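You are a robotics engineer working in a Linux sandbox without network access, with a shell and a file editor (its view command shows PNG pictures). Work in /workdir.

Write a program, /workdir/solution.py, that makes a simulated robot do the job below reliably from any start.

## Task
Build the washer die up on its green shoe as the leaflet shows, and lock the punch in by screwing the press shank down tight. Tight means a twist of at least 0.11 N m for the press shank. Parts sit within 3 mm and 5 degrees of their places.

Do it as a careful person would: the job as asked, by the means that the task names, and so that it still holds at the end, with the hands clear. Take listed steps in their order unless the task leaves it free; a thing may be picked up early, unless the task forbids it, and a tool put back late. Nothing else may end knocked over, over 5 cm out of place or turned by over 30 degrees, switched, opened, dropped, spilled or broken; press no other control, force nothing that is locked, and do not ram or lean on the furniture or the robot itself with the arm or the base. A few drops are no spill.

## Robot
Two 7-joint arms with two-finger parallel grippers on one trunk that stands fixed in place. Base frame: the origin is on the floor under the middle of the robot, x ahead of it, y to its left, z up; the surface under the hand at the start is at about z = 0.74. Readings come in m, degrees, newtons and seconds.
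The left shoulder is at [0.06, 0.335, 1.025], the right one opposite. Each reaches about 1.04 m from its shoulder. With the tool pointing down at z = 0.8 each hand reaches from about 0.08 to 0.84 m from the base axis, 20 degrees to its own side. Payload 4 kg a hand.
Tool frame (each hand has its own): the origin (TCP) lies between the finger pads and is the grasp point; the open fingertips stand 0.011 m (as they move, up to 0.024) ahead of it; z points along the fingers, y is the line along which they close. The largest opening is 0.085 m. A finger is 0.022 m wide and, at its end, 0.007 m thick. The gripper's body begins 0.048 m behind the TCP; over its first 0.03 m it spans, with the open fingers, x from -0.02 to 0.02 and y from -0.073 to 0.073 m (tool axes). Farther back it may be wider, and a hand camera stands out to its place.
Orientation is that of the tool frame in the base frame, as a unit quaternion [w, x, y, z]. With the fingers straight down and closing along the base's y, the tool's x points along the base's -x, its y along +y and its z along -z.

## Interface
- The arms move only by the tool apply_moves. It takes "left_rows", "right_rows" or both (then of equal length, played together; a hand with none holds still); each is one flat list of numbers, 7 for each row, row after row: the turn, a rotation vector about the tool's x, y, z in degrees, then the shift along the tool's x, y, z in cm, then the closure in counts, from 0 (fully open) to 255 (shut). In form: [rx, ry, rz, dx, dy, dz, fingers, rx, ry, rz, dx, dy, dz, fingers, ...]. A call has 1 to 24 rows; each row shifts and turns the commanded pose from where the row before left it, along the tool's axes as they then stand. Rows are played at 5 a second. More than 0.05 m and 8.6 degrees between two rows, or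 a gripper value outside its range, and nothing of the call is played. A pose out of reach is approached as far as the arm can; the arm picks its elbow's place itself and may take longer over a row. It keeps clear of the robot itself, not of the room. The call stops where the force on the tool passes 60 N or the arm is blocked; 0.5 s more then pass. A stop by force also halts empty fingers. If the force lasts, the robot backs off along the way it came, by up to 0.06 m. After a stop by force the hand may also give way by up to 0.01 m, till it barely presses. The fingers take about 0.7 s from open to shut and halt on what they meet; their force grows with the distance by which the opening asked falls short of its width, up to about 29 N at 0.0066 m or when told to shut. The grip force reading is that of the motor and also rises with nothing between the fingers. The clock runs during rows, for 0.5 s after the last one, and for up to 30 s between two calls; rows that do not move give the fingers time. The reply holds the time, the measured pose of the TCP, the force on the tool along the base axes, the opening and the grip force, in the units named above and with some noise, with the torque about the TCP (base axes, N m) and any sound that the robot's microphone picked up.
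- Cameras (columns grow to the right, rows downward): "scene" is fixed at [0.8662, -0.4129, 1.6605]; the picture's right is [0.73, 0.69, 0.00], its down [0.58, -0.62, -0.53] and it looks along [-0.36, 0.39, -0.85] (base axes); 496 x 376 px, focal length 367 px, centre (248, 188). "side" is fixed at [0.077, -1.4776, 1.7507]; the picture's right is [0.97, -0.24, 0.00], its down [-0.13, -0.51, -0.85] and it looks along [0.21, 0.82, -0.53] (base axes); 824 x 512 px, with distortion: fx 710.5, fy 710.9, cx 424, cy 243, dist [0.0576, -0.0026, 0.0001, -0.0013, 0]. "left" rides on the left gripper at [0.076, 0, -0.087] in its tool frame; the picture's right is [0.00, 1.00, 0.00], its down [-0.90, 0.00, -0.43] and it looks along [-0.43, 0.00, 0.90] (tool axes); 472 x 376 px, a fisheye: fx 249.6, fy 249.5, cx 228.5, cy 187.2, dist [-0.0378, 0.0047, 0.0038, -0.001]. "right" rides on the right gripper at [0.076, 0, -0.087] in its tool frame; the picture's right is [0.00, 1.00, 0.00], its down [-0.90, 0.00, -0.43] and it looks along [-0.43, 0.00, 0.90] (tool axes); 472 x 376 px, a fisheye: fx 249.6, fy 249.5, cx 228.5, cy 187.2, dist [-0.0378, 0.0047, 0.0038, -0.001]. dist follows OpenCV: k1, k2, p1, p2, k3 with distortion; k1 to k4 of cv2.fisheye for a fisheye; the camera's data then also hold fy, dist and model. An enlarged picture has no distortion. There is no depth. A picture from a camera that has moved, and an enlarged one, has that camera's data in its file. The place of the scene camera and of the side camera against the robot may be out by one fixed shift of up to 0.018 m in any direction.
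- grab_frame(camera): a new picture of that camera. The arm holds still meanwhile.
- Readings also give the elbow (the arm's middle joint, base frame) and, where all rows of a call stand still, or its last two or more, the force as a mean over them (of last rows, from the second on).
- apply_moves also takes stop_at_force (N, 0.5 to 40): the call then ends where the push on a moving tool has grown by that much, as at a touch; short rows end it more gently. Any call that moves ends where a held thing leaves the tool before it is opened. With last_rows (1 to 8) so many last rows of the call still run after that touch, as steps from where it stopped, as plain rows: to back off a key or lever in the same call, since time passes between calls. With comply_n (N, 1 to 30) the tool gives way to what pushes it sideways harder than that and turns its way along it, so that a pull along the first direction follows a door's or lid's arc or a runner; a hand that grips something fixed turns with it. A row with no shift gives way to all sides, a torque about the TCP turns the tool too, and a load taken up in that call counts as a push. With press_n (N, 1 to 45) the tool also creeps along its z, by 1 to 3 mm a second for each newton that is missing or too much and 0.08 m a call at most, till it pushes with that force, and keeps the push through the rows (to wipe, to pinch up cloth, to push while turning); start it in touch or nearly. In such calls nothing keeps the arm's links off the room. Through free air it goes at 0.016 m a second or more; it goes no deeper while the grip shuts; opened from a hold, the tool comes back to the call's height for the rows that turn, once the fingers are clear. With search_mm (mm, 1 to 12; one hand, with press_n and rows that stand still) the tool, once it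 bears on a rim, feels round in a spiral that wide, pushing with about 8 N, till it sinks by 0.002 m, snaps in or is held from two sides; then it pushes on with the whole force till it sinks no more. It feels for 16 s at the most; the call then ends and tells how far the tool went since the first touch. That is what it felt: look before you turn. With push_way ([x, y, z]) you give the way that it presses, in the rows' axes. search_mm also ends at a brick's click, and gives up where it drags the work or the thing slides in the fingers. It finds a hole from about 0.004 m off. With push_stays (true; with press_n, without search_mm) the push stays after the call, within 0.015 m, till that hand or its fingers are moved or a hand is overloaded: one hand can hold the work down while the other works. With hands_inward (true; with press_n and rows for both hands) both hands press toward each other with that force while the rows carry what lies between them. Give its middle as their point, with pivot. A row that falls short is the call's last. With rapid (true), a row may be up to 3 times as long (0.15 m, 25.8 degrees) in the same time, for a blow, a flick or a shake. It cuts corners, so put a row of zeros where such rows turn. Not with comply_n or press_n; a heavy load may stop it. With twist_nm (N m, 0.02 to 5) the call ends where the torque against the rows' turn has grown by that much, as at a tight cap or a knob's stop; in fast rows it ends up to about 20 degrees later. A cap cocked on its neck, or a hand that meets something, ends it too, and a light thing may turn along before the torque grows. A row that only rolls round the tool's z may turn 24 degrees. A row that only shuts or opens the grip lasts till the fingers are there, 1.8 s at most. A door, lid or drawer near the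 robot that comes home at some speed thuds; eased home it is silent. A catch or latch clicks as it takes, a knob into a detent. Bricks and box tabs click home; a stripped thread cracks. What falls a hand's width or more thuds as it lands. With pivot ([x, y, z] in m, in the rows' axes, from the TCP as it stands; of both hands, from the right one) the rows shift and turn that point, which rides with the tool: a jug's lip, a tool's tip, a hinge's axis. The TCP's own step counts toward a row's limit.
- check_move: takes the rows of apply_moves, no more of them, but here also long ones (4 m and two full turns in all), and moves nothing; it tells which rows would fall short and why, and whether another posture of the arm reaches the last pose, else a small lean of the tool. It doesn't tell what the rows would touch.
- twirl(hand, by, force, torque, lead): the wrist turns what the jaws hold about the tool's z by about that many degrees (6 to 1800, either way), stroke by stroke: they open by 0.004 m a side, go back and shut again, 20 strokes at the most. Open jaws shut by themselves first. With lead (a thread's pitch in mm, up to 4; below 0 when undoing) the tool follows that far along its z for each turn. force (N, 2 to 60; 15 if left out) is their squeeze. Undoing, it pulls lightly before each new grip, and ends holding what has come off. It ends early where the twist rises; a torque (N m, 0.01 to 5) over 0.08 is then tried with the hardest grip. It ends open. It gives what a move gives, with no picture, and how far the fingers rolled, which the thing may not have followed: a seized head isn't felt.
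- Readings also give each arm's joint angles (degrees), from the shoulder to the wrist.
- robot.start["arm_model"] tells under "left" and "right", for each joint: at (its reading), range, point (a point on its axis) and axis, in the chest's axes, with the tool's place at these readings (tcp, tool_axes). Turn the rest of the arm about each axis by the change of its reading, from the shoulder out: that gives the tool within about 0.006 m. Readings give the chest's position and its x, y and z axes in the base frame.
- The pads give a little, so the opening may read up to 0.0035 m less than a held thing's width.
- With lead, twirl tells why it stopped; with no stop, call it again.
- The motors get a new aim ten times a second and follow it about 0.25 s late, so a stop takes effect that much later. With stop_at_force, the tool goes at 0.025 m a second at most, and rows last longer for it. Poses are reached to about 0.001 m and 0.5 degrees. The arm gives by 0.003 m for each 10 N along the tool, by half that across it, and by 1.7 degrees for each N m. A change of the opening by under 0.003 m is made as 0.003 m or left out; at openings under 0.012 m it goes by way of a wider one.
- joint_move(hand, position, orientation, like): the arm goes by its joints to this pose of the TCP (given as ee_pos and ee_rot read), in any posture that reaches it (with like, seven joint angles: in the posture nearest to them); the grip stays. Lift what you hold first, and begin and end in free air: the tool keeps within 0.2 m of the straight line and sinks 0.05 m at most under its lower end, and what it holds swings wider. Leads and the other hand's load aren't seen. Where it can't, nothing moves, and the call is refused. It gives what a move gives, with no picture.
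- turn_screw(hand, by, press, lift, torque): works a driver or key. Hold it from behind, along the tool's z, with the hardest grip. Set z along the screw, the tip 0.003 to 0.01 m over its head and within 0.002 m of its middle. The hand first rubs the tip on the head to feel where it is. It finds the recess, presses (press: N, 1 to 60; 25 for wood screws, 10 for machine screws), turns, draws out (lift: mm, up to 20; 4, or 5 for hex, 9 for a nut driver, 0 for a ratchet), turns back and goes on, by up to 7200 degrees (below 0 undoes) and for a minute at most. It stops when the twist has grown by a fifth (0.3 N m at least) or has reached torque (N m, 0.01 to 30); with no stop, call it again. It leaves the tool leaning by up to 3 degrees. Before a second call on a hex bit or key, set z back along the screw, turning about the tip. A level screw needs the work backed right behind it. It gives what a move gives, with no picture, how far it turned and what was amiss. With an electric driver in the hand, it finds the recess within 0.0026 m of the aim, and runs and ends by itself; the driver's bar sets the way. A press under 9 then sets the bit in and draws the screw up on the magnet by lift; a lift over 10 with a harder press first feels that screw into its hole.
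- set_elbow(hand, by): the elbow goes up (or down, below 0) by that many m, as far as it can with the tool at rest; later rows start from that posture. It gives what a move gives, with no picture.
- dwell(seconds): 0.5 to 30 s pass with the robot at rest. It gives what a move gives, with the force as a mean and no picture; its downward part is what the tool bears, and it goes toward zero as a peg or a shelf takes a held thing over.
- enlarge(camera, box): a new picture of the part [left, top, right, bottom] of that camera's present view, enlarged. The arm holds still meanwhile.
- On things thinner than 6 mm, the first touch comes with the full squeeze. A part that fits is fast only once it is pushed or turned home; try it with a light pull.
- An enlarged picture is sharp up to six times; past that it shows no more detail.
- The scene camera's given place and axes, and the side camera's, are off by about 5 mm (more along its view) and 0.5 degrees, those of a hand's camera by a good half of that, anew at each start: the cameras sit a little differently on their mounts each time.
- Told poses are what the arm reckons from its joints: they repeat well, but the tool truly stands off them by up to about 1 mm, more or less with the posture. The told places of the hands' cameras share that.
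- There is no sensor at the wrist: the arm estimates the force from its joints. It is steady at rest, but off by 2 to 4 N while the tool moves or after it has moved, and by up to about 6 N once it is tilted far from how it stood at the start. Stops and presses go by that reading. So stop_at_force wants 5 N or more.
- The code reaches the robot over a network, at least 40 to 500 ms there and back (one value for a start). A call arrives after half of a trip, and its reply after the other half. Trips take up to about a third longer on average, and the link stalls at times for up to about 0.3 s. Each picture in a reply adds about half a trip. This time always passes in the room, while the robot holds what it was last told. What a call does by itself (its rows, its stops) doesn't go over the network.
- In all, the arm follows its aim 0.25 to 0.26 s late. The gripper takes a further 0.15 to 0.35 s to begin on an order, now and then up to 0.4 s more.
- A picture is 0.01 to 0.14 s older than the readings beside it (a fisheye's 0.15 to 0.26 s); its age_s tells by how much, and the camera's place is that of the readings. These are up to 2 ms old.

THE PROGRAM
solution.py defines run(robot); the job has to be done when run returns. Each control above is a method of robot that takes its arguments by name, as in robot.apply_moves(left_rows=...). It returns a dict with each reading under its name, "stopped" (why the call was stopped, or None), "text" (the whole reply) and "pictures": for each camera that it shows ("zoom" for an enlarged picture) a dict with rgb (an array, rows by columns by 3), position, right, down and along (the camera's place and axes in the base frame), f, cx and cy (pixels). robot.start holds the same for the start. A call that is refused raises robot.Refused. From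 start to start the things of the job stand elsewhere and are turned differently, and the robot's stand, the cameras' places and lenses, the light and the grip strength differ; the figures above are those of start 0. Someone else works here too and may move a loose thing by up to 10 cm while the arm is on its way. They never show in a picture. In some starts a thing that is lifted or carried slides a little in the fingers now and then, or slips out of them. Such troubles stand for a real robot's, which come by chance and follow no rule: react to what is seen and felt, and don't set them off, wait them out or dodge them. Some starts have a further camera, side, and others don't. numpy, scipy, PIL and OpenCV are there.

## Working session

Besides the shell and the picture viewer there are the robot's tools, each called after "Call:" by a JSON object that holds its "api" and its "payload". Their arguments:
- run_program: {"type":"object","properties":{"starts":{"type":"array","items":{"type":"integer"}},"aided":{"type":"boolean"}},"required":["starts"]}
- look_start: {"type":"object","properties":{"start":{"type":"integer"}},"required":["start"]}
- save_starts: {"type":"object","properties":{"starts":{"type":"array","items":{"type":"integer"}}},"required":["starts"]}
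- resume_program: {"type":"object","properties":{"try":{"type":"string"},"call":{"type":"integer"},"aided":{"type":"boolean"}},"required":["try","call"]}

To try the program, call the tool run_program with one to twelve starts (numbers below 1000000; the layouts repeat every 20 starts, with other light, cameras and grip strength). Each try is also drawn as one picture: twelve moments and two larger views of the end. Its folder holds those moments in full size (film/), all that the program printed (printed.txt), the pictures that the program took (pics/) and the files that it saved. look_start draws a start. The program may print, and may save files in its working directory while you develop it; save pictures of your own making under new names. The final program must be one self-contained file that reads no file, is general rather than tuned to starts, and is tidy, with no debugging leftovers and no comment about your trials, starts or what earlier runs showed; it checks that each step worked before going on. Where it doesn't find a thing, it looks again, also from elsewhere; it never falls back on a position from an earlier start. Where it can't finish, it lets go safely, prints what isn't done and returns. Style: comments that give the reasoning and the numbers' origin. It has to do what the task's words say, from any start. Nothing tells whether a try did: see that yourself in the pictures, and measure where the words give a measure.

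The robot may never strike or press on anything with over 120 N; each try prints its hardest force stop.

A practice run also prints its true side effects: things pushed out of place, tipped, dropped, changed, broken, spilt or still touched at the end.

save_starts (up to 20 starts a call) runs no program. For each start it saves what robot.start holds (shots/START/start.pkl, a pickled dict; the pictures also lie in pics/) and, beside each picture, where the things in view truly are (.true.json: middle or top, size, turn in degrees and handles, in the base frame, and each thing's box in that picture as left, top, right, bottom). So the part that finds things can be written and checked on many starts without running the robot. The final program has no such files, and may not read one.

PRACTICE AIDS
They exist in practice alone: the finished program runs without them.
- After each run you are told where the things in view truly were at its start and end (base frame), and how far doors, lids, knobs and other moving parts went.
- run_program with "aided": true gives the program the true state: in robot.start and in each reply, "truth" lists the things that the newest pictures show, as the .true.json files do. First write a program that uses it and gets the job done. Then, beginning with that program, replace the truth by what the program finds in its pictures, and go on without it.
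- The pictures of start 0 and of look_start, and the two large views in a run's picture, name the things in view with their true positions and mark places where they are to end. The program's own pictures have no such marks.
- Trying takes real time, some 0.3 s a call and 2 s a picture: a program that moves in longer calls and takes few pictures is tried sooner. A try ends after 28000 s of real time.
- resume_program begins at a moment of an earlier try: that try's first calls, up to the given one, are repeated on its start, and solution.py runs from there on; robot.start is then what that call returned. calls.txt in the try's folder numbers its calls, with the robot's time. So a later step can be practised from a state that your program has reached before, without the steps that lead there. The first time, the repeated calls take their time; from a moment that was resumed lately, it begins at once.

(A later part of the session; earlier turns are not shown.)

View /workdir/v/a.png

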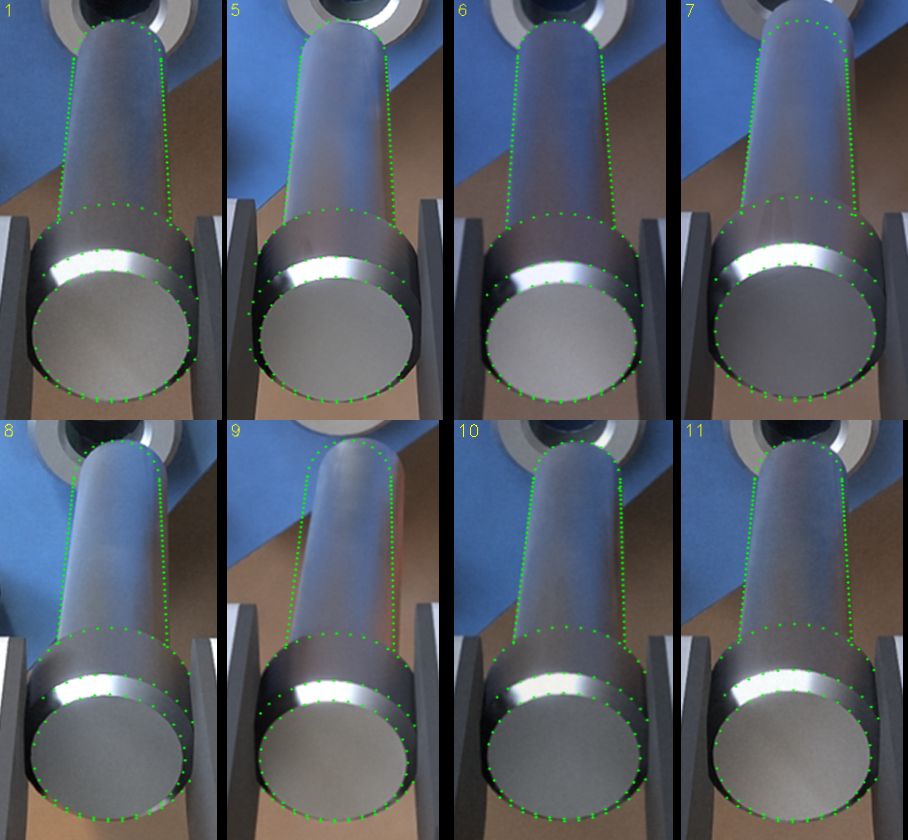

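```bash
cd /workdir && wc -l src/*.py hooks.py && cat src/g_job.py
```

```text
  204 src/a_geom.py
   67 src/b_shapes.py
  130 src/c_view.py
  309 src/d_search.py
  186 src/e_arm.py
  138 src/f_plan.py
  395 src/g_job.py
   94 hooks.py
 1523 total
# ---------------------------------------------------------------- the job

TORQUE = 0.22       # N m: twice what is asked, and well under the 0.6 at which the pads slip on the knurl


class Mishap(Exception):
    """A step went wrong, so the part has to be looked for and tried again."""


class Stuck(Exception):
    """The job can't go on."""


class Job:
    def __init__(self, robot):
        readings = dict(robot.start)
        self.arms = [Arm(robot, side, readings) for side in ("left", "right")]
        self.shoe, self.table = None, REACHABLE
        self.built = []     # the parts in their seats
        self.loose = []     # all else that has been seen: the other parts, the holders and the leaflet
        self.seat = SEATS[0]
        self.surveys = 0
        self.fallen = None  # the part that slipped, where it left the fingers

    @property
    def things(self):
        return [thing for thing in [self.shoe] + self.built + self.loose if thing]

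    def seated(self):
        """The part now due, as it is to sit."""
        return Thing(self.seat.shape, self.shoe.T @ pose(p=(self.seat.x, 0, self.seat.foot)))

    def is_seated(self, part):
        # Two thirds of what the task allows, as the pictures err as well.
        off = part.centre - self.seated().centre
        if part.shape is SHANK:
            off[2] -= np.clip(off[2], -THREAD_LENGTH, 0)
        tilt = angle(part.axis, EZ)
        return np.abs(off).max() < 2.2 and (min(tilt, 180 - tilt) if part.shape in REVERSIBLE else tilt) < 4

    # ------------------------------------------------ getting about

    def move(self, arm, *stations, **options):
        why = arm.go(*stations, **options)
        self.check_hold(arm)
        if why:
            raise Mishap(why)

    def check_hold(self, arm):
        if arm.held and arm.gap < arm.grasp.width - 6:
            self.fallen, arm.held = Thing(arm.held.shape, arm.T @ arm.held.T), None
            raise Mishap("the part slipped out of the fingers")

    def fly(self, arm, goal):
        """Takes a hand up, across at the lowest height that clears everything by 12 mm, and down to goal."""
        cloud = hand_points(round(arm.gap))
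        if arm.held:
            part = apply(arm.held.T, arm.held.shape.skin(8))
            cloud = np.vstack([cloud, np.c_[part, np.zeros(len(part))]])
        least = LOADED_HEIGHT if arm.held else EMPTY_HEIGHT
        for level in np.arange(least, 360, 15):
            ends = [shifted(T, max(0, level - height(cloud, T)) * EZ) for T in (arm.aim, goal)]
            across = np.array(arm.route(ends, 20)[len(arm.route(ends[:1], 20)) - 1:])
            if height(cloud, across).min() > least - 10 and clearances(cloud, across, self.things, 12).min() >= 12:
                return self.move(arm, *ends, goal, stride=25 if arm.held else 40)
        raise Mishap("there is no clear way")

    def park(self, arm):
        """Takes a hand out of the way. Routes are planned for the usual posture, so the arm gets that back."""
        if np.linalg.norm(arm.aim[:3, 3] - arm.home[:3, 3]) > 20:
            with contextlib.suppress(Mishap):
                self.fly(arm, arm.home)
        if arm.tangled or np.linalg.norm(arm.aim[:3, 3] - arm.home[:3, 3]) > 20:
            arm.go(shifted(arm.aim, max(0, arm.home[2, 3] - arm.aim[2, 3]) * EZ))
            x, y, z, w = Rotation.from_matrix(arm.home[:3, :3]).as_quat()
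            with contextlib.suppress(arm.robot.Refused):
                arm.call("joint_move", hand=arm.side, position=(arm.home[:3, 3] / 1000).tolist(),
                         orientation=[w, x, y, z], like=arm.easy_joints.tolist())
            arm.aim = arm.T

    def make_way(self, arm):
        """Readies the arms for one of them to work."""
        for other in self.arms:
            if other is not arm or arm.tangled:
                self.park(other)

    # ------------------------------------------------ looking

    def survey(self):
        """Pictures of all the table from 0.4 m up; each survey takes them from other places."""
        ahead, aside = ((0, 0), (-50, 70), (40, -50))[self.surveys % 3]
        self.surveys += 1
        views = []
        for arm in self.arms:
            self.make_way(arm)
            arm.set_gap(OPEN)
            for x, y, pitch in ((410, 130, 0), (620, 130, -8), (620, 390, -8), (410, 390, 0)):
                with contextlib.suppress(Mishap):
                    self.fly(arm, pose(facing(0, pitch), [x + ahead, arm.sign * (y + aside), 1070]))
                views.append(arm.enlarge([114, 10, 344, 240]))      # the widest part clear of the fingers
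        return views

    def look_at(self, arm, thing, count, earlier=(), turned=False):
        """The views earlier and up to count more, close up and from different sides."""
        views, others = list(earlier), [other for other in self.things if other is not thing]
        for _ in range(count + 4):
            self.make_way(arm)
            T = viewpoint(arm, thing, others, views, turned) if len(views) < len(earlier) + count else None
            if T is None:
                break
            try:
                if not arm.can_reach(T):
                    raise Mishap("out of reach")
                self.fly(arm, T)
                views.append(arm.look(thing.points(), 30))
            except Mishap:
                arm.barred.append(T)
        return views

    def examine(self, guess):
        """Looks closely where a part may be; notes it and gives it if it is there."""
        guesses = [guess]
        if guess.shape is self.seat.shape and np.linalg.norm((guess.centre - self.seated().centre)[:2]) < 40:
            guesses.append(self.seated())
        arm = min(self.arms, key=lambda a: np.linalg.norm(a.shoulder - guess.centre)
                  + np.linalg.norm(a.aim[:3, 3] - guess.centre) / 2)
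        views = []
        for enough in (SURE, LIKELY, LIKELY):
            views = self.look_at(arm, guesses[0], 2, views[-2:])
            part = close_match(guesses, views, self.things, 25) if views else Thing(guess.shape, guess.T, 0)
            if part.score > enough:
                self.loose.append(part)
                return part
            if part.score < DOUBTFUL:
                return None
            guesses.insert(0, part)

    def find_shoe(self, views):
        """Finds the shoe and, on it, the errors of the arms and of their cameras' mounts."""
        for shape, least in ((SHOE, 0.3), (LEAFLET, 0.2)):
            self.loose += [m for m in overview_matches(shape, views, self.loose, REACHABLE)[:1] if m.score > least]
        seen = {}
        for shoe, arm in itertools.product([thing for thing in self.loose if thing.shape is SHOE], self.arms[::-1]):
            close = []
            for count in (5, 3):
                close = self.look_at(arm, shoe, count, close, turned=True)
                seen[arm] = calibrate(shoe, close) if close else Thing(SHOE, shoe.T, 0)
                if seen[arm].score > 0.5:
                    break
        self.loose = []
        if seen and all(shoe.score > 0.4 for shoe in seen.values()):
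            # The arms differ by up to 2 mm on where it stands. From here on both reckon from the mean.
            x, y, _ = np.mean([shoe.T[:3, 3] for shoe in seen.values()], 0)
            self.shoe = Thing(SHOE, pose(turn(EZ, yaw_of(sum(shoe.T for shoe in seen.values()))), [x, y, TABLE_Z]))
            for arm, shoe in seen.items():
                arm.offset += self.shoe.T[:3, 3] - shoe.T[:3, 3]
                arm.aim = shifted(arm.aim, arm.offset)

    def missing(self, shape):
        wanted = max(1, sum(seat.shape is shape for seat in SEATS))
        return wanted > sum(thing.shape is shape for thing in self.things)

    def take_stock(self):
        """Looks over all the table: forgets what has gone from its place, and finds what is missing."""
        views = self.survey()
        if not self.shoe:
            self.find_shoe(views)
            if not self.shoe:
                return
        self.loose = [found_again(thing, views, [other for other in self.things if other is not thing])
                      for thing in self.loose]
        self.loose = [thing for thing in self.loose if thing]
        for shape in (LEAFLET, PLATE, STRIPPER, PLATE_HOLDER, PILLAR_HOLDER):
            if self.missing(shape):
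                self.loose += [m for m in overview_matches(shape, views, self.things, self.table)[:1] if m.score > 0.25]
        self.table = table_area(self.shoe, views, self.things)
        # From high up one small part is easily taken for another, so each match is a lead to be looked at.
        # What the first round finds no longer misleads the second, which also searches past the table's edge.
        followed = []
        for area, shape in itertools.product((self.table, REACHABLE), (SPRING, PUNCH, PILLAR, SHANK, RING)):
            for lead in overview_matches(shape, views, self.things, area)[:4] if self.missing(shape) else ():
                if self.missing(shape) and all(lead.differs(old) > 15 for old in followed if old.shape is shape):
                    followed.append(lead)
                    self.examine(lead)

    def find(self):
        """The loose part of the kind now due that lies nearest to its seat."""
        for looks_left in range(3, -1, -1):
            parts = [thing for thing in self.loose if thing.shape is self.seat.shape]
            if parts:
                return min(parts, key=lambda part: np.linalg.norm(part.centre - self.seated().centre))
            if looks_left:
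                self.take_stock()
        raise Stuck(f"the {self.seat.shape.name if self.shoe else 'shoe'} can't be found")

    # ------------------------------------------------ handling

    def free_spots(self, part):
        """A few places on the table with room round them, from which one arm can serve the seat."""
        x0, x1, y0, y1 = np.add(self.table, (60, -60, 60, -60))
        spots = lattice(np.arange(x0, x1, 20), np.arange(y0, y1, 20), [TABLE_Z + 10])
        room = np.min([thing.distance(spots) for thing in self.things], 0)
        costs = ramp(room, 120, part.shape.radius + 15) + np.linalg.norm(spots - part.centre, axis=1) / 150
        seat = self.seated().centre
        costs += np.min([sum(ramp(np.linalg.norm((at - arm.shoulder)[..., :2], axis=-1), 520, 715) for at in (spots, seat))
                         + ramp(np.linalg.norm((spots - arm.shoulder)[:, :2], axis=1), 420, 250) for arm in self.arms], 0)
        chosen = []
        while len(chosen) < 4 and costs.min() < np.inf:
            chosen.append(spots[costs.argmin()] * [1, 1, 0])
            costs[np.linalg.norm((spots - chosen[-1])[:, :2], axis=1) < 70] = np.inf
        return chosen

    def resting_places(self, part):
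        """Poses of a part on the free spots: first upright, then lying so that a hand can easily stand it up."""
        shape, spots = part.shape, self.free_spots(part)
        if not spots:
            return []
        frames = np.array([pose(turn(EZ, yaw), spot) for spot in spots for yaw in range(0, 360, 15)])
        places = [frames @ resting(shape, [0], 999)[0]]
        if shape in LYING:
            lying = (frames @ resting(shape, [LYING[shape]], 999)[0])[:, None] @ [pose(), pose(turn(EZ, 180))]
            costs = [arm.strain(lying[:, k] @ pose(facing(0, pitch)))
                     for arm in self.arms for k in (0, 1) for pitch in (-50, 60)]
            places.append(lying[np.argsort(np.min(costs, 0))[:len(frames) // 4]].reshape(-1, 4, 4))
        return places

    def plan(self, part):
        """Straight to the seat if that can be done; else stood up, or at least laid, on a free spot first."""
        seats = twins(part.shape, self.seated().T)
        for goals in [seats] + self.resting_places(part):
            for _ in range(12):
                plan = best_plan(self.arms, part, goals, self.things, goals is seats)
                if not plan:
                    break
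                self.make_way(plan.arm)
                over_pick, over_place = (shifted(T, 70 * EZ) for T in (plan.pick, plan.place))
                if not plan.arm.can_reach(over_pick, plan.pick):
                    plan.arm.barred.append(plan.pick)
                elif not plan.arm.can_reach(over_pick, over_place, plan.place):
                    plan.arm.barred.append(plan.place)
                else:
                    return plan
        raise Mishap(f"there is no way to take hold of the {part.shape.name}")

    def pick(self, plan, part):
        arm, grasp = plan.arm, plan.grasp
        arm.set_gap(grasp.gap)
        self.fly(arm, shifted(plan.pick, -HOVER * plan.pick[:3, 2]))
        # One picture can't tell height or tilt, so these stay much as they were seen from two sides.
        seen = fit(part.shape, part.T, [arm.look(part.points(), 12)], [2, 2, 0.4, 0.5, 0.5, 2], self.things)
        if seen.score < 0.8 * LIKELY or seen.differs(part) > 8:
            arm.barred.append(plan.pick)
            raise Mishap(f"the {part.shape.name} is no longer where it was")
        tool = seen.T @ inverse(part.T) @ plan.pick
        self.move(arm, shifted(tool, -30 * tool[:3, 2]), stride=12)
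        if arm.go(tool, stride=4, stop_at_force=8) and np.linalg.norm(arm.T[:3, 3] - tool[:3, 3]) > 2.5:
            arm.barred.append(plan.pick)
            raise Mishap("the hand met something")
        arm.grasp = grasp
        arm.set_gap(0)
        # The pads give, so the gap reads up to 3.5 mm under the width.
        if not -5 < arm.gap - grasp.width < 2:
            raise Mishap(f"the fingers shut to {arm.gap:.0f} mm on a part {grasp.width:.0f} mm wide")
        arm.held = Thing(part.shape, inverse(grasp.T))
        self.move(arm, shifted(arm.aim, 40 * EZ), stride=6)

    def put(self, plan):
        """Lowers the held part into its seat or on to its spot, and lets go once it is down."""
        arm = plan.arm
        goal, depth = plan.place @ inverse(plan.grasp.T), plan.final * (self.seat.mouth - self.seat.foot)
        self.fly(arm, shifted(goal @ inverse(arm.held.T), (depth + 25) * EZ))
        for _ in range(3):
            view = arm.look(apply(arm.T, arm.held.points()), 15)
            seen = match_in_hand(arm.held, arm.T, view, self.things)
            if seen.score > 0.8 * LIKELY:
                arm.held = seen
            tool = goal @ inverse(arm.held.T)
            self.move(arm, shifted(tool, (depth + 20) * EZ), shifted(tool, (depth + 5) * EZ), stride=6)
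            # At 1.5 mm a row the stop's delay adds some 6 N. The aim is 2.5 mm too deep, to be sure of touching.
            arm.go(shifted(tool, -2.5 * EZ), stride=1.5 if plan.final else 1, stop_at_force=8 if plan.final else 6)
            self.check_hold(arm)
            if plan.final and arm.T[2, 3] - tool[2, 3] > 2:
                arm.play([arm.aim] * 4, press_n=10, search_mm=5, push_way=(-arm.aim[2, :3]).tolist())
                self.check_hold(arm)
            if not plan.final or arm.T[2, 3] - tool[2, 3] < 3:
                return self.let_go(arm)
            self.move(arm, shifted(arm.aim, (tool[2, 3] + depth + 25 - arm.aim[2, 3]) * EZ), stride=4)
        raise Mishap(f"the {arm.held.shape.name} won't go in")

    def let_go(self, arm):
        arm.held = None
        arm.set_gap(arm.grasp.gap)
        arm.go(shifted(arm.aim, -HOVER * arm.aim[:3, 2]), stride=10)

    def put_aside(self, arm):
        """Gets a part out of the hand without dropping it; gives where it should be now."""
        part = Thing(arm.held.shape, arm.T @ arm.held.T)
        for goals in self.resting_places(part):
            place = easiest(arm, arm.grasp, goals @ arm.grasp.T, self.things, np.inf)
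            if place and arm.held:
                with contextlib.suppress(Mishap):
                    self.put(Plan(arm, arm.grasp, None, place[0], False))
                    return Thing(part.shape, place[0] @ inverse(arm.grasp.T))
        if arm.held:
            # No spot could be reached, so it goes down on whatever is below.
            arm.go(shifted(arm.aim, (TABLE_Z - arm.aim[2, 3]) * EZ), stride=2, stop_at_force=6)
            part = Thing(part.shape, arm.T @ arm.held.T)
            self.let_go(arm)
        return part

    def shift(self, part):
        """One try at getting a part to its seat, or ready for it; gives where to look for it afterwards."""
        self.loose.remove(part)
        self.fallen, ends = None, [part]
        try:
            plan = self.plan(part)
            ends.append(Thing(part.shape, plan.place @ inverse(plan.grasp.T)))
            self.pick(plan, part)
            self.put(plan)
            return ends[1]
        except Mishap as mishap:
            print(f"Trying again: {mishap}.")
        for arm in self.arms:
            if arm.held:
                ends.insert(0, self.put_aside(arm))
            elif arm.closure == 255:
                self.let_go(arm)
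        if not self.fallen:
            return ends[0]
        below = shifted(self.fallen.T, (TABLE_Z - self.fallen.points()[:, 2].min()) * EZ)
        near = [end for end in ends if np.linalg.norm((end.centre - self.fallen.centre)[:2]) < 25]
        return near[0] if near else Thing(part.shape, below)

    def fit_part(self, seat):
        self.seat = seat
        for _ in range(10):
            part = self.find()
            if self.is_seated(part):
                self.loose.remove(part)
                # The seat is known better than the part, but the shank may be anywhere on its thread.
                self.built.append(part if part.shape is SHANK else self.seated())
                return
            guess = self.shift(part)
            # What has gone from one place may be in the way at another, so it is found before anything else.
            if not self.examine(guess):
                self.take_stock()
        raise Stuck(f"the {seat.shape.name} could not be fitted")

    def screw_down(self):
        """One go at turning the shank; tells whether the twist was reached with the shank down on the plate."""
        grasp, shank = next(grasp for grasp in grasps(SHANK) if grasp.fits), self.built[-1]
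        poses = twins(SHANK, pose(p=shank.centre - SHANK.middle)) @ grasp.T
        ways = [(arm, easiest(arm, grasp, poses, self.things, np.inf)) for arm in self.arms]
        if not any(way for _, way in ways):
            raise Stuck("no hand gets to the press shank")
        arm, (tool, _) = min(ways, key=lambda way: way[1][1] if way[1] else np.inf)
        self.make_way(arm)
        arm.grasp = grasp
        arm.set_gap(grasp.gap)
        try:
            self.fly(arm, shifted(tool, 45 * EZ))
            self.move(arm, tool, stride=4, stop_at_force=8)
            # The thread takes four turns, and up to one more to find its start.
            why = arm.call("twirl", hand=arm.side, by=1800, force=20, torque=TORQUE, lead=THREAD_PITCH)["stopped"]
        except Mishap as mishap:
            print(f"Trying again: {mishap}.")
            arm.barred.append(tool)
            why = None
        arm.aim = arm.T
        self.let_go(arm)
        # A cocked thread gives the twist as well, so the shank has to be seen to be down.
        self.examine(self.built.pop())
        self.fit_part(self.seat)
        return "torque" in (why or "") and self.seated().centre[2] - self.built[-1].centre[2] > THREAD_LENGTH - 2

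    def clear(self):
        for arm in self.arms:
            if arm.held:
                self.put_aside(arm)
        for arm in self.arms:
            self.park(arm)


def run(robot):
    job = Job(robot)
    try:
        for seat in SEATS:
            job.fit_part(seat)
        if not any(job.screw_down() for _ in range(5)):
            raise Stuck("the press shank could not be screwed down tight")
        print("The washer die is built up and its press shank is tight.")
    except (Stuck, Mishap, robot.Refused) as why:
        unfitted = ", ".join(seat.shape.name for seat in SEATS[len(job.built):]) or "none"
        print(f"Stopped, as {why}. Parts not fitted: {unfitted}. The press shank is not known to be tight.")
    job.clear()
```

```bash
cd /workdir && cat src/e_arm.py src/f_plan.py
```

```text
# ---------------------------------------------------------------- the arms

DOWN = np.diag([-1.0, 1.0, -1.0])       # fingers down, hand camera on the robot's side
UPPER_ARM, FOREARM, HAND = 420.8, 314.4, 309.5      # from arm_model: shoulder, elbow, wrist, TCP
OPEN = 85.0

# Boxes round the hand in the tool's axes, measured in pictures: palm, barrel, plug, camera, its module, wrist.
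PALM = (-20, 20, -73, 73, -95, -48)
HAND_BODY = Shape("hand", step=20, boxes=[PALM, (-38, 38, -43, 43, -260, -95), (-54, -31, -15, 15, -120, -82),
                                          (37, 97, -14, 14, -125, -83), (33, 76, -46, 46, -167, -137),
                                          (-48, 48, -55, 55, -360, -260)])


def fingertip(gap):
    """How far the fingertips stand ahead of the TCP: the fingers swing on links of 57 mm."""
    return 24.2 - 57.15 + np.sqrt(57.15 ** 2 - (gap / 2 - 5.2) ** 2)


@functools.lru_cache(None)
def fingers(gap):
    """Both fingers (pad, back, knuckle, outer link) at a gap, and the palm."""
    g, t = gap / 2, fingertip(gap)
    one = [(-11, 11, g, g + 7.5, t - 38, t), (-9, 9, g + 7, g + 13, t - 38, t - 6),
           (-19.5, 19.5, g, g + 20, t - 52, t - 37), (-14, 14, g + 14, g + 32, t - 60, t - 38)]
    return Shape("fingers", step=20, boxes=one + [(*b[:2], -b[3], -b[2], *b[4:]) for b in one] + [PALM])


def facing(yaw=0.0, pitch=0.0):
    """Fingers down, then pitched about the closing line (above 0 raises the camera), then yawed."""
    return turn(EZ, yaw) @ DOWN @ turn(EY, pitch)


def yaw_and_lean(R):
    """Splits a tool's orientation into a yaw with the fingers down, and a lean (a rotation vector) after that."""
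    lean = swing(-EZ, R[:, 2])
    return yaw_of(lean.T @ R @ DOWN), Rotation.from_matrix(lean).as_rotvec()


def glide(A, B, yaw, n):
    """n + 1 poses from A to B, yawing by so much. The lean changes evenly, so the wrist goes nearly straight."""
    (start, lean_a), (_, lean_b) = yaw_and_lean(A[:3, :3]), yaw_and_lean(B[:3, :3])
    return np.array([pose(Rotation.from_rotvec(lean_a + t * (lean_b - lean_a)).as_matrix() @ facing(start + t * yaw),
                          A[:3, 3] + t * (B[:3, 3] - A[:3, 3])) for t in np.linspace(0, 1, n + 1)])


def twist_between(A, B):
    return np.degrees(Rotation.from_matrix(A[:3, :3].T @ B[:3, :3]).magnitude())


def ramp(value, easy, limit):
    """A cost that is nil up to easy, grows to 4 at limit and is infinite past it."""
    t = np.maximum((value - easy) / (limit - easy), 0)
    return np.where(t > 1, np.inf, 4 * t ** 2)


class Arm:
    """One arm with its gripper and its camera. Both arms share one dict of readings."""

    def __init__(self, robot, side, readings):
        self.robot, self.side, self.readings = robot, side, readings
        self.sign = 1 if side == "left" else -1
        self.shoulder = 1000 * np.add(readings["chest position"], readings["arm_model"][side]["point"][1])
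        self.easy_joints = self.joints
        self.home = pose(facing(45 * self.sign), [450, 470 * self.sign, 1060])
        self.closure = 0
        self.mount = np.zeros(6)    # how the camera sits off its told place
        self.offset = np.zeros(3)   # how the hand stands off its told place, as seen at the shoe
        self.lens = readings["pictures"][side]
        self.camera = inverse(self.T) @ View(self.lens, self.mount, self.offset).told
        self.aim = self.T       # the commanded pose, from which rows count
        self.held = None        # the part in the fingers, with its pose in the tool's frame
        self.grasp = None       # how it was taken
        self.barred = []        # poses that proved to be out of reach or blocked

    def call(self, control, **arguments):
        reply = getattr(self.robot, control)(**arguments)
        self.readings.update(reply)
        return reply

    @property
    def T(self):
        w, x, y, z = self.readings[self.side + "_ee_rot"]
        position = 1000 * np.array(self.readings[self.side + "_ee_pos"]) + self.offset
        return pose(Rotation.from_quat([x, y, z, w]).as_matrix(), position)

    @property
    def gap(self):
        return 1000 * self.readings[self.side + "_finger_gap"]

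    @property
    def joints(self):
        return np.array(self.readings[self.side + "_joint angles"])

    @property
    def tangled(self):
        """Whether the arm has strayed from its usual posture: elbow up or outward, wrist bent downward."""
        _, shoulder, swivel, _, forearm, bend, _ = self.joints
        return shoulder < 0 or not -90 < swivel < 35 or abs(forearm) > 90 or bend < 15

    def posture(self, T):
        """For a pose or a stack of them, roughly: the wrist's distance from the shoulder, its bend and its roll."""
        wrist = T[..., :3, 3] - HAND * T[..., :3, 2] - self.shoulder
        far = np.linalg.norm(wrist, axis=-1, keepdims=True)
        along, way = (far ** 2 + UPPER_ARM ** 2 - FOREARM ** 2) / (2 * far), wrist / far
        up = unit(EZ + [0, 0.4 * self.sign, 0])     # the arm holds its elbow up and a little outward
        out = np.sqrt(np.maximum(UPPER_ARM ** 2 - along ** 2, 0))
        elbow = along * way + out * unit(up - (way @ up)[..., None] * way)
        forearm = np.einsum("...i,...ij->...j", unit(wrist - elbow), T[..., :3, :3])
        return far[..., 0], angle(forearm, EZ), np.degrees(np.arctan2(-forearm[..., 1], forearm[..., 0]))

    def strain(self, T):
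        """How awkward each of a stack of poses is; infinite where the arm is unlikely to get there.

        The arm is 735 mm to the wrist, which bends by 117 and rolls by 175 degrees, and flips when straight.
        """
        far, bend, roll = self.posture(T)
        cost = ramp(far, 640, 724) + ramp(far, 340, 260) + ramp(bend, 60, 25) + ramp(bend, 95, 114)
        cost += ramp(np.abs(roll), 110, 168) + ramp(angle(T[:, :3, 2], -EZ), 0, 82)
        for bar in self.barred:
            close = np.linalg.norm(T[:, :3, 3] - bar[:3, 3], axis=1) < 12
            cost[close & (np.linalg.norm(T[:, :3, :3] - bar[:3, :3], axis=(1, 2)) < 0.4)] = np.inf
        return cost

    def route(self, stations, stride=40.0, sweep=8.0):
        """Poses from the present one through the stations, at most stride mm and sweep degrees apart.

        The hand yaws the long way round where the short one would pass the wrist's end stop.
        """
        poses, roll = [self.aim], self.sign * self.joints[6]
        for B in stations:
            A = poses[-1]
            yaw = (yaw_and_lean(B[:3, :3])[0] - yaw_and_lean(A[:3, :3])[0] + 180) % 360 - 180
            rolls = np.unwrap(np.r_[roll, self.posture(glide(A, B, yaw, 8))[2]], period=360)
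            roll = rolls[-1]
            if abs(roll) > 185 and abs(roll - rolls[1]) > 5:
                yaw, roll = yaw + 360 * np.sign(roll), roll - 360 * np.sign(roll)
            trial = glide(A, B, yaw, 8)
            degrees = 8 * max(map(twist_between, trial, trial[1:]))
            n = np.ceil(max(np.linalg.norm(B[:3, 3] - A[:3, 3]) / stride, degrees / sweep) - 0.01)
            poses += list(glide(A, B, yaw, int(n))[1:])
        return poses

    def rows(self, poses):
        steps = [inverse(A) @ B for A, B in zip(poses, poses[1:])]
        return [float(x) for S in steps
                for x in (*Rotation.from_matrix(S[:3, :3]).as_rotvec(degrees=True), *S[:3, 3] / 10, self.closure)]

    def play(self, poses, **options):
        """Moves through poses (the first is the present one); gives the reason if that was cut short."""
        for k in range(0, len(poses) - 1, 24):
            leg = poses[k:k + 25]
            reply = self.call("apply_moves", **{self.side + "_rows": self.rows(leg)}, **options)
            short = np.linalg.norm((leg[-1] - self.T)[:3, 3]) > 5 or twist_between(leg[-1], self.T) > 3
            self.aim = self.T if reply["stopped"] or short or "press_n" in options else leg[-1]
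            if reply["stopped"] or short:
                return reply["stopped"] or "the arm fell short"

    def go(self, *stations, stride=40.0, **options):
        return self.play(self.route(stations, stride), **options)

    def can_reach(self, *stations):
        rows = self.rows(self.route(stations, 400.0, 90.0))
        return not rows or "every row is in reach" in self.robot.check_move(**{self.side + "_rows": rows})["text"]

    def set_gap(self, gap):
        # Measured: the gap falls by 0.334 mm a count.
        self.closure = int(np.clip(round((OPEN - gap) / 0.334), 0, 255))
        self.play([self.aim] * 2)

    def enlarge(self, box):
        # The picture is up to 0.26 s older than its pose, and the arm creeps on for about as long.
        self.call("dwell", seconds=0.6)
        picture = self.robot.enlarge(camera=self.side, box=[int(x) for x in box])["pictures"]["zoom"]
        return View(picture, self.mount, self.offset, [Thing(fingers(round(self.gap)), self.T)])

    def look(self, points, margin):
        """An enlarged picture of the part of the camera's view that holds the points, and margin mm more."""
        v = apply(inverse(self.T @ self.camera), points)
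        theta = np.arccos(unit(v)[:, 2])
        f, centre = self.lens["f"], [self.lens["cx"], self.lens["cy"]]
        pixels = unit(v[:, :2]) * (f * theta * (1 + self.lens["dist"][0] * theta ** 2))[:, None] + centre
        size = np.array(self.lens["rgb"].shape[1::-1])
        # A box under 100 pixels shows hardly more detail; one over 240 is too wide for a flat picture.
        half = np.clip(np.ptp(pixels, axis=0).max() / 2 + margin * f / np.linalg.norm(v, axis=1).mean(), 50, 120)
        middle = np.clip((pixels.min(0) + pixels.max(0)) / 2, half, size - half)
        return self.enlarge(np.r_[middle - half, middle + half])
# ---------------------------------------------------------------- planning

HOVER = 65.0        # a part is approached from this far back along the fingers, after a last look
# Over the table: an empty hand passes above the tallest loose thing (a pillar in its holder, 112 mm), and a
# part above the tallest small one (the punch, 69 mm), in case they are no longer where they were seen.
EMPTY_HEIGHT, LOADED_HEIGHT = 125.0, 80.0

Grasp = collections.namedtuple("Grasp", "T width gap pitch cost fits")     # T: the tool in the part's frame
Plan = collections.namedtuple("Plan", "arm grasp pick place final")    # pick, place: the tool's poses


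@functools.lru_cache(None)
def hand_points(*gaps):
    """The hand's surface with the fingers at these gaps; a fourth column adds 5 mm to all but the fingers."""
    points = np.vstack([fingers(gap).skin(8) for gap in gaps])
    points = np.vstack([points[points[:, 2] > PALM[5]], HAND_BODY.skin(13)])
    return np.c_[points, 5.0 * (points[:, 2] <= PALM[5])]


def clearances(cloud, poses, things, enough):
    """How near a cloud of points, at any of the poses, comes to each thing (no more than enough is told)."""
    points = np.vstack([apply(T, cloud[:, :3]) for T in poses])
    extra = np.tile(cloud[:, 3], len(poses))
    rooms = []
    for thing in things:
        corners = apply(thing.T, thing.shape.skin(999))
        near = np.flatnonzero(points[:, 2] < corners[:, 2].max() + enough + 5)
        for k in (0, 1):
            along = points[near, k]
            near = near[(along > corners[:, k].min() - enough - 5) & (along < corners[:, k].max() + enough + 5)]
        rooms.append((thing.distance(points[near]) - extra[near]).min(initial=enough))
    return np.array(rooms + [enough])


def height(cloud, poses):
    """How far the cloud's lowest point stands over the table, for a pose or a stack of them."""
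    return (poses[..., 2, :3] @ cloud[:, :3].T - cloud[:, 3]).min(-1) + poses[..., 2, 3] - TABLE_Z


@functools.lru_cache(None)
def grasps(shape):
    """Ways to pinch a part, best first. Pitch 0 is across its width and straight from its top."""
    pinches = [(over, width, facing(0, pitch), pitch, 0) for over, width in GRIPS[shape] for pitch in range(-180, 180, 10)]
    if shape in LYING and shape.height < OPEN - 10:      # end to end, for one that lies close along something
        pinches += [(shape.height / 2, shape.height, turn(EX, 90) @ turn(EY, 90), 90, 4)]
    found = []
    for (over, width, R, pitch, cost), depth, aside in itertools.product(pinches, (10, 7, 4), (0, -5, 5)):
        # The pinched point lies depth mm up the pads and aside mm off their middle.
        T = pose(R, over * EZ - R @ [aside, 0, fingertip(width) - depth])
        if shape.distance(apply(T, hand_points(width)[:, :3])).min() > -0.5:
            # The shank has to be on the wrist's axis to be screwed on; others may go in with the hand aslant.
            fits = over == GRIPS[shape][0][0] and not aside and abs(pitch) <= (0 if shape is SHANK else 20)
            cost += ((10 - depth) / 4) ** 2 + abs(aside) / 5
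            # The fingers come up to the part 8 mm wide of it a side, or 3.5 mm where there is no room for that.
            found += [Grasp(T, width, min(width + slack, OPEN), pitch, cost + extra, fits) for slack, extra in ((16, 0), (7, 3))]
    return sorted(found, key=lambda grasp: grasp.cost)


def twins(shape, T, either_way_up=False):
    """The poses in which a part fills the same room as at T."""
    R = T[:3, :3]
    if shape in LYING:
        R = R @ turn(EZ, np.degrees(np.arctan2(R[2, 1], R[2, 0])))      # so that y is level in the first
    poses = [pose(R @ turn(EZ, spin), T[:3, 3]) for spin in np.arange(0, 360, 7.5 if shape in LYING else 180)]
    if either_way_up and shape in REVERSIBLE:
        poses += [P @ pose(turn(EY, 180), shape.height * EZ) for P in poses]
    return np.array(poses)


def easiest(arm, grasp, poses, things, bound):
    """The cheapest of the tool poses for taking or leaving a part, with its cost; None if none is under bound.

    The hand has to get there along its fingers and also from 100 mm above.
    """
    cloud = hand_points(grasp.width, grasp.gap)
    costs = np.maximum(arm.strain(poses), arm.strain(pose(p=100 * EZ) @ poses))
    likely = np.flatnonzero(costs < bound)
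    costs[likely] += ramp(height(cloud, poses[likely]), 10, 1.5)
    best = None
    for k in np.argsort(costs):
        if not costs[k] < bound:
            break
        T = poses[k]
        way = [T, shifted(T, -25 * T[:3, 2]), shifted(T, -HOVER * T[:3, 2]), shifted(T, 50 * EZ)]
        cost = costs[k] + ramp(clearances(cloud, way, things, 10), 10, 1.2).sum()
        if cost < bound:
            bound, best = cost, (T, cost)
    return best


def best_plan(arms, part, goals, things, final):
    """The cheapest way for one of the arms to take a part to one of the poses goals, or None."""
    starts, bound, best = twins(part.shape, part.T, True), 30, None
    for arm, grasp in itertools.product(arms, grasps(part.shape)):
        if final and not grasp.fits:
            continue
        cost = grasp.cost + final * abs(grasp.pitch) / 3
        floor = arm.strain(goals @ grasp.T).min()
        pick = cost + floor < bound and easiest(arm, grasp, starts @ grasp.T, things, bound - cost - floor)
        place = pick and easiest(arm, grasp, goals @ grasp.T, things, bound - cost - pick[1])
        if place:
            bound, best = cost + pick[1] + place[1], Plan(arm, grasp, pick[0], place[0], final)
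    return best


def viewpoint(arm, thing, things, earlier, turned=False):
    """A tool pose from which the camera sees a thing clearly, at an angle to the views earlier.

    With turned, the hand also stands at another yaw than in those. None if there is no such pose.
    """
    # The thing is to show above the picture's middle, where the fingers are not in the way.
    rays = [turn(EY, across) @ turn(EX, up) @ EZ * far
            for across in (-20, 0, 20) for up in (8, 24) for far in np.array([200, 260, 320]) + thing.shape.radius / 2]
    sights = apply(arm.camera, rays)
    turns = [facing(yaw, pitch) for yaw in range(0, 360, 20) for pitch in (-40, -20, 0, 15)]
    poses = np.array([pose(R, thing.centre - R @ sight) for R in turns for sight in sights])
    eyes = (poses @ arm.camera)[:, :3, 3]
    costs = arm.strain(poses) + np.linalg.norm(eyes - thing.centre, axis=1) / 60
    costs += np.linalg.norm(poses[:, :3, 3] - arm.aim[:3, 3], axis=1) / 600 + angle(poses[:, :3, 0], arm.aim[:3, 0]) / 120
    costs += ramp(poses[:, 2, 3] - TABLE_Z, EMPTY_HEIGHT + 30, EMPTY_HEIGHT + 20)
    # A round part's tilt shows only from two sides of its axis, best a quarter turn apart.
    sides = np.cross(unit(eyes - thing.centre), thing.axis)
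    costs += (thing.shape in LYING) * ramp(np.linalg.norm(sides, axis=1), 0.6, 0.15).clip(0, 9)
    for view in earlier:
        sight = unit(view.T[:3, 3] - thing.centre)
        costs += ramp(angle(eyes - thing.centre, sight), 50, 10)
        costs += (thing.shape in LYING) * ramp(np.abs(sides @ sight), 0.3, 0.02).clip(0, 9) / len(earlier)
        costs += turned * ramp(angle(poses[:, :3, 1], view.T[:3, 0]), 75, 0).clip(0, 9)
    bound, best = 30, None
    for k in np.argsort(costs)[:150]:
        if not costs[k] < bound:
            break
        points = apply(thing.T, thing.shape.outline(apply(inverse(thing.T), eyes[k]))[0][::4])
        hidden = np.any([other.hides(eyes[k], points, -0.7) for other in things], 0).mean()
        cost = costs[k] + 8 * hidden
        if cost < bound and clearances(hand_points(OPEN), [poses[k]], things, 20).min() >= 20:
            bound, best = cost, poses[k]
    return best
```

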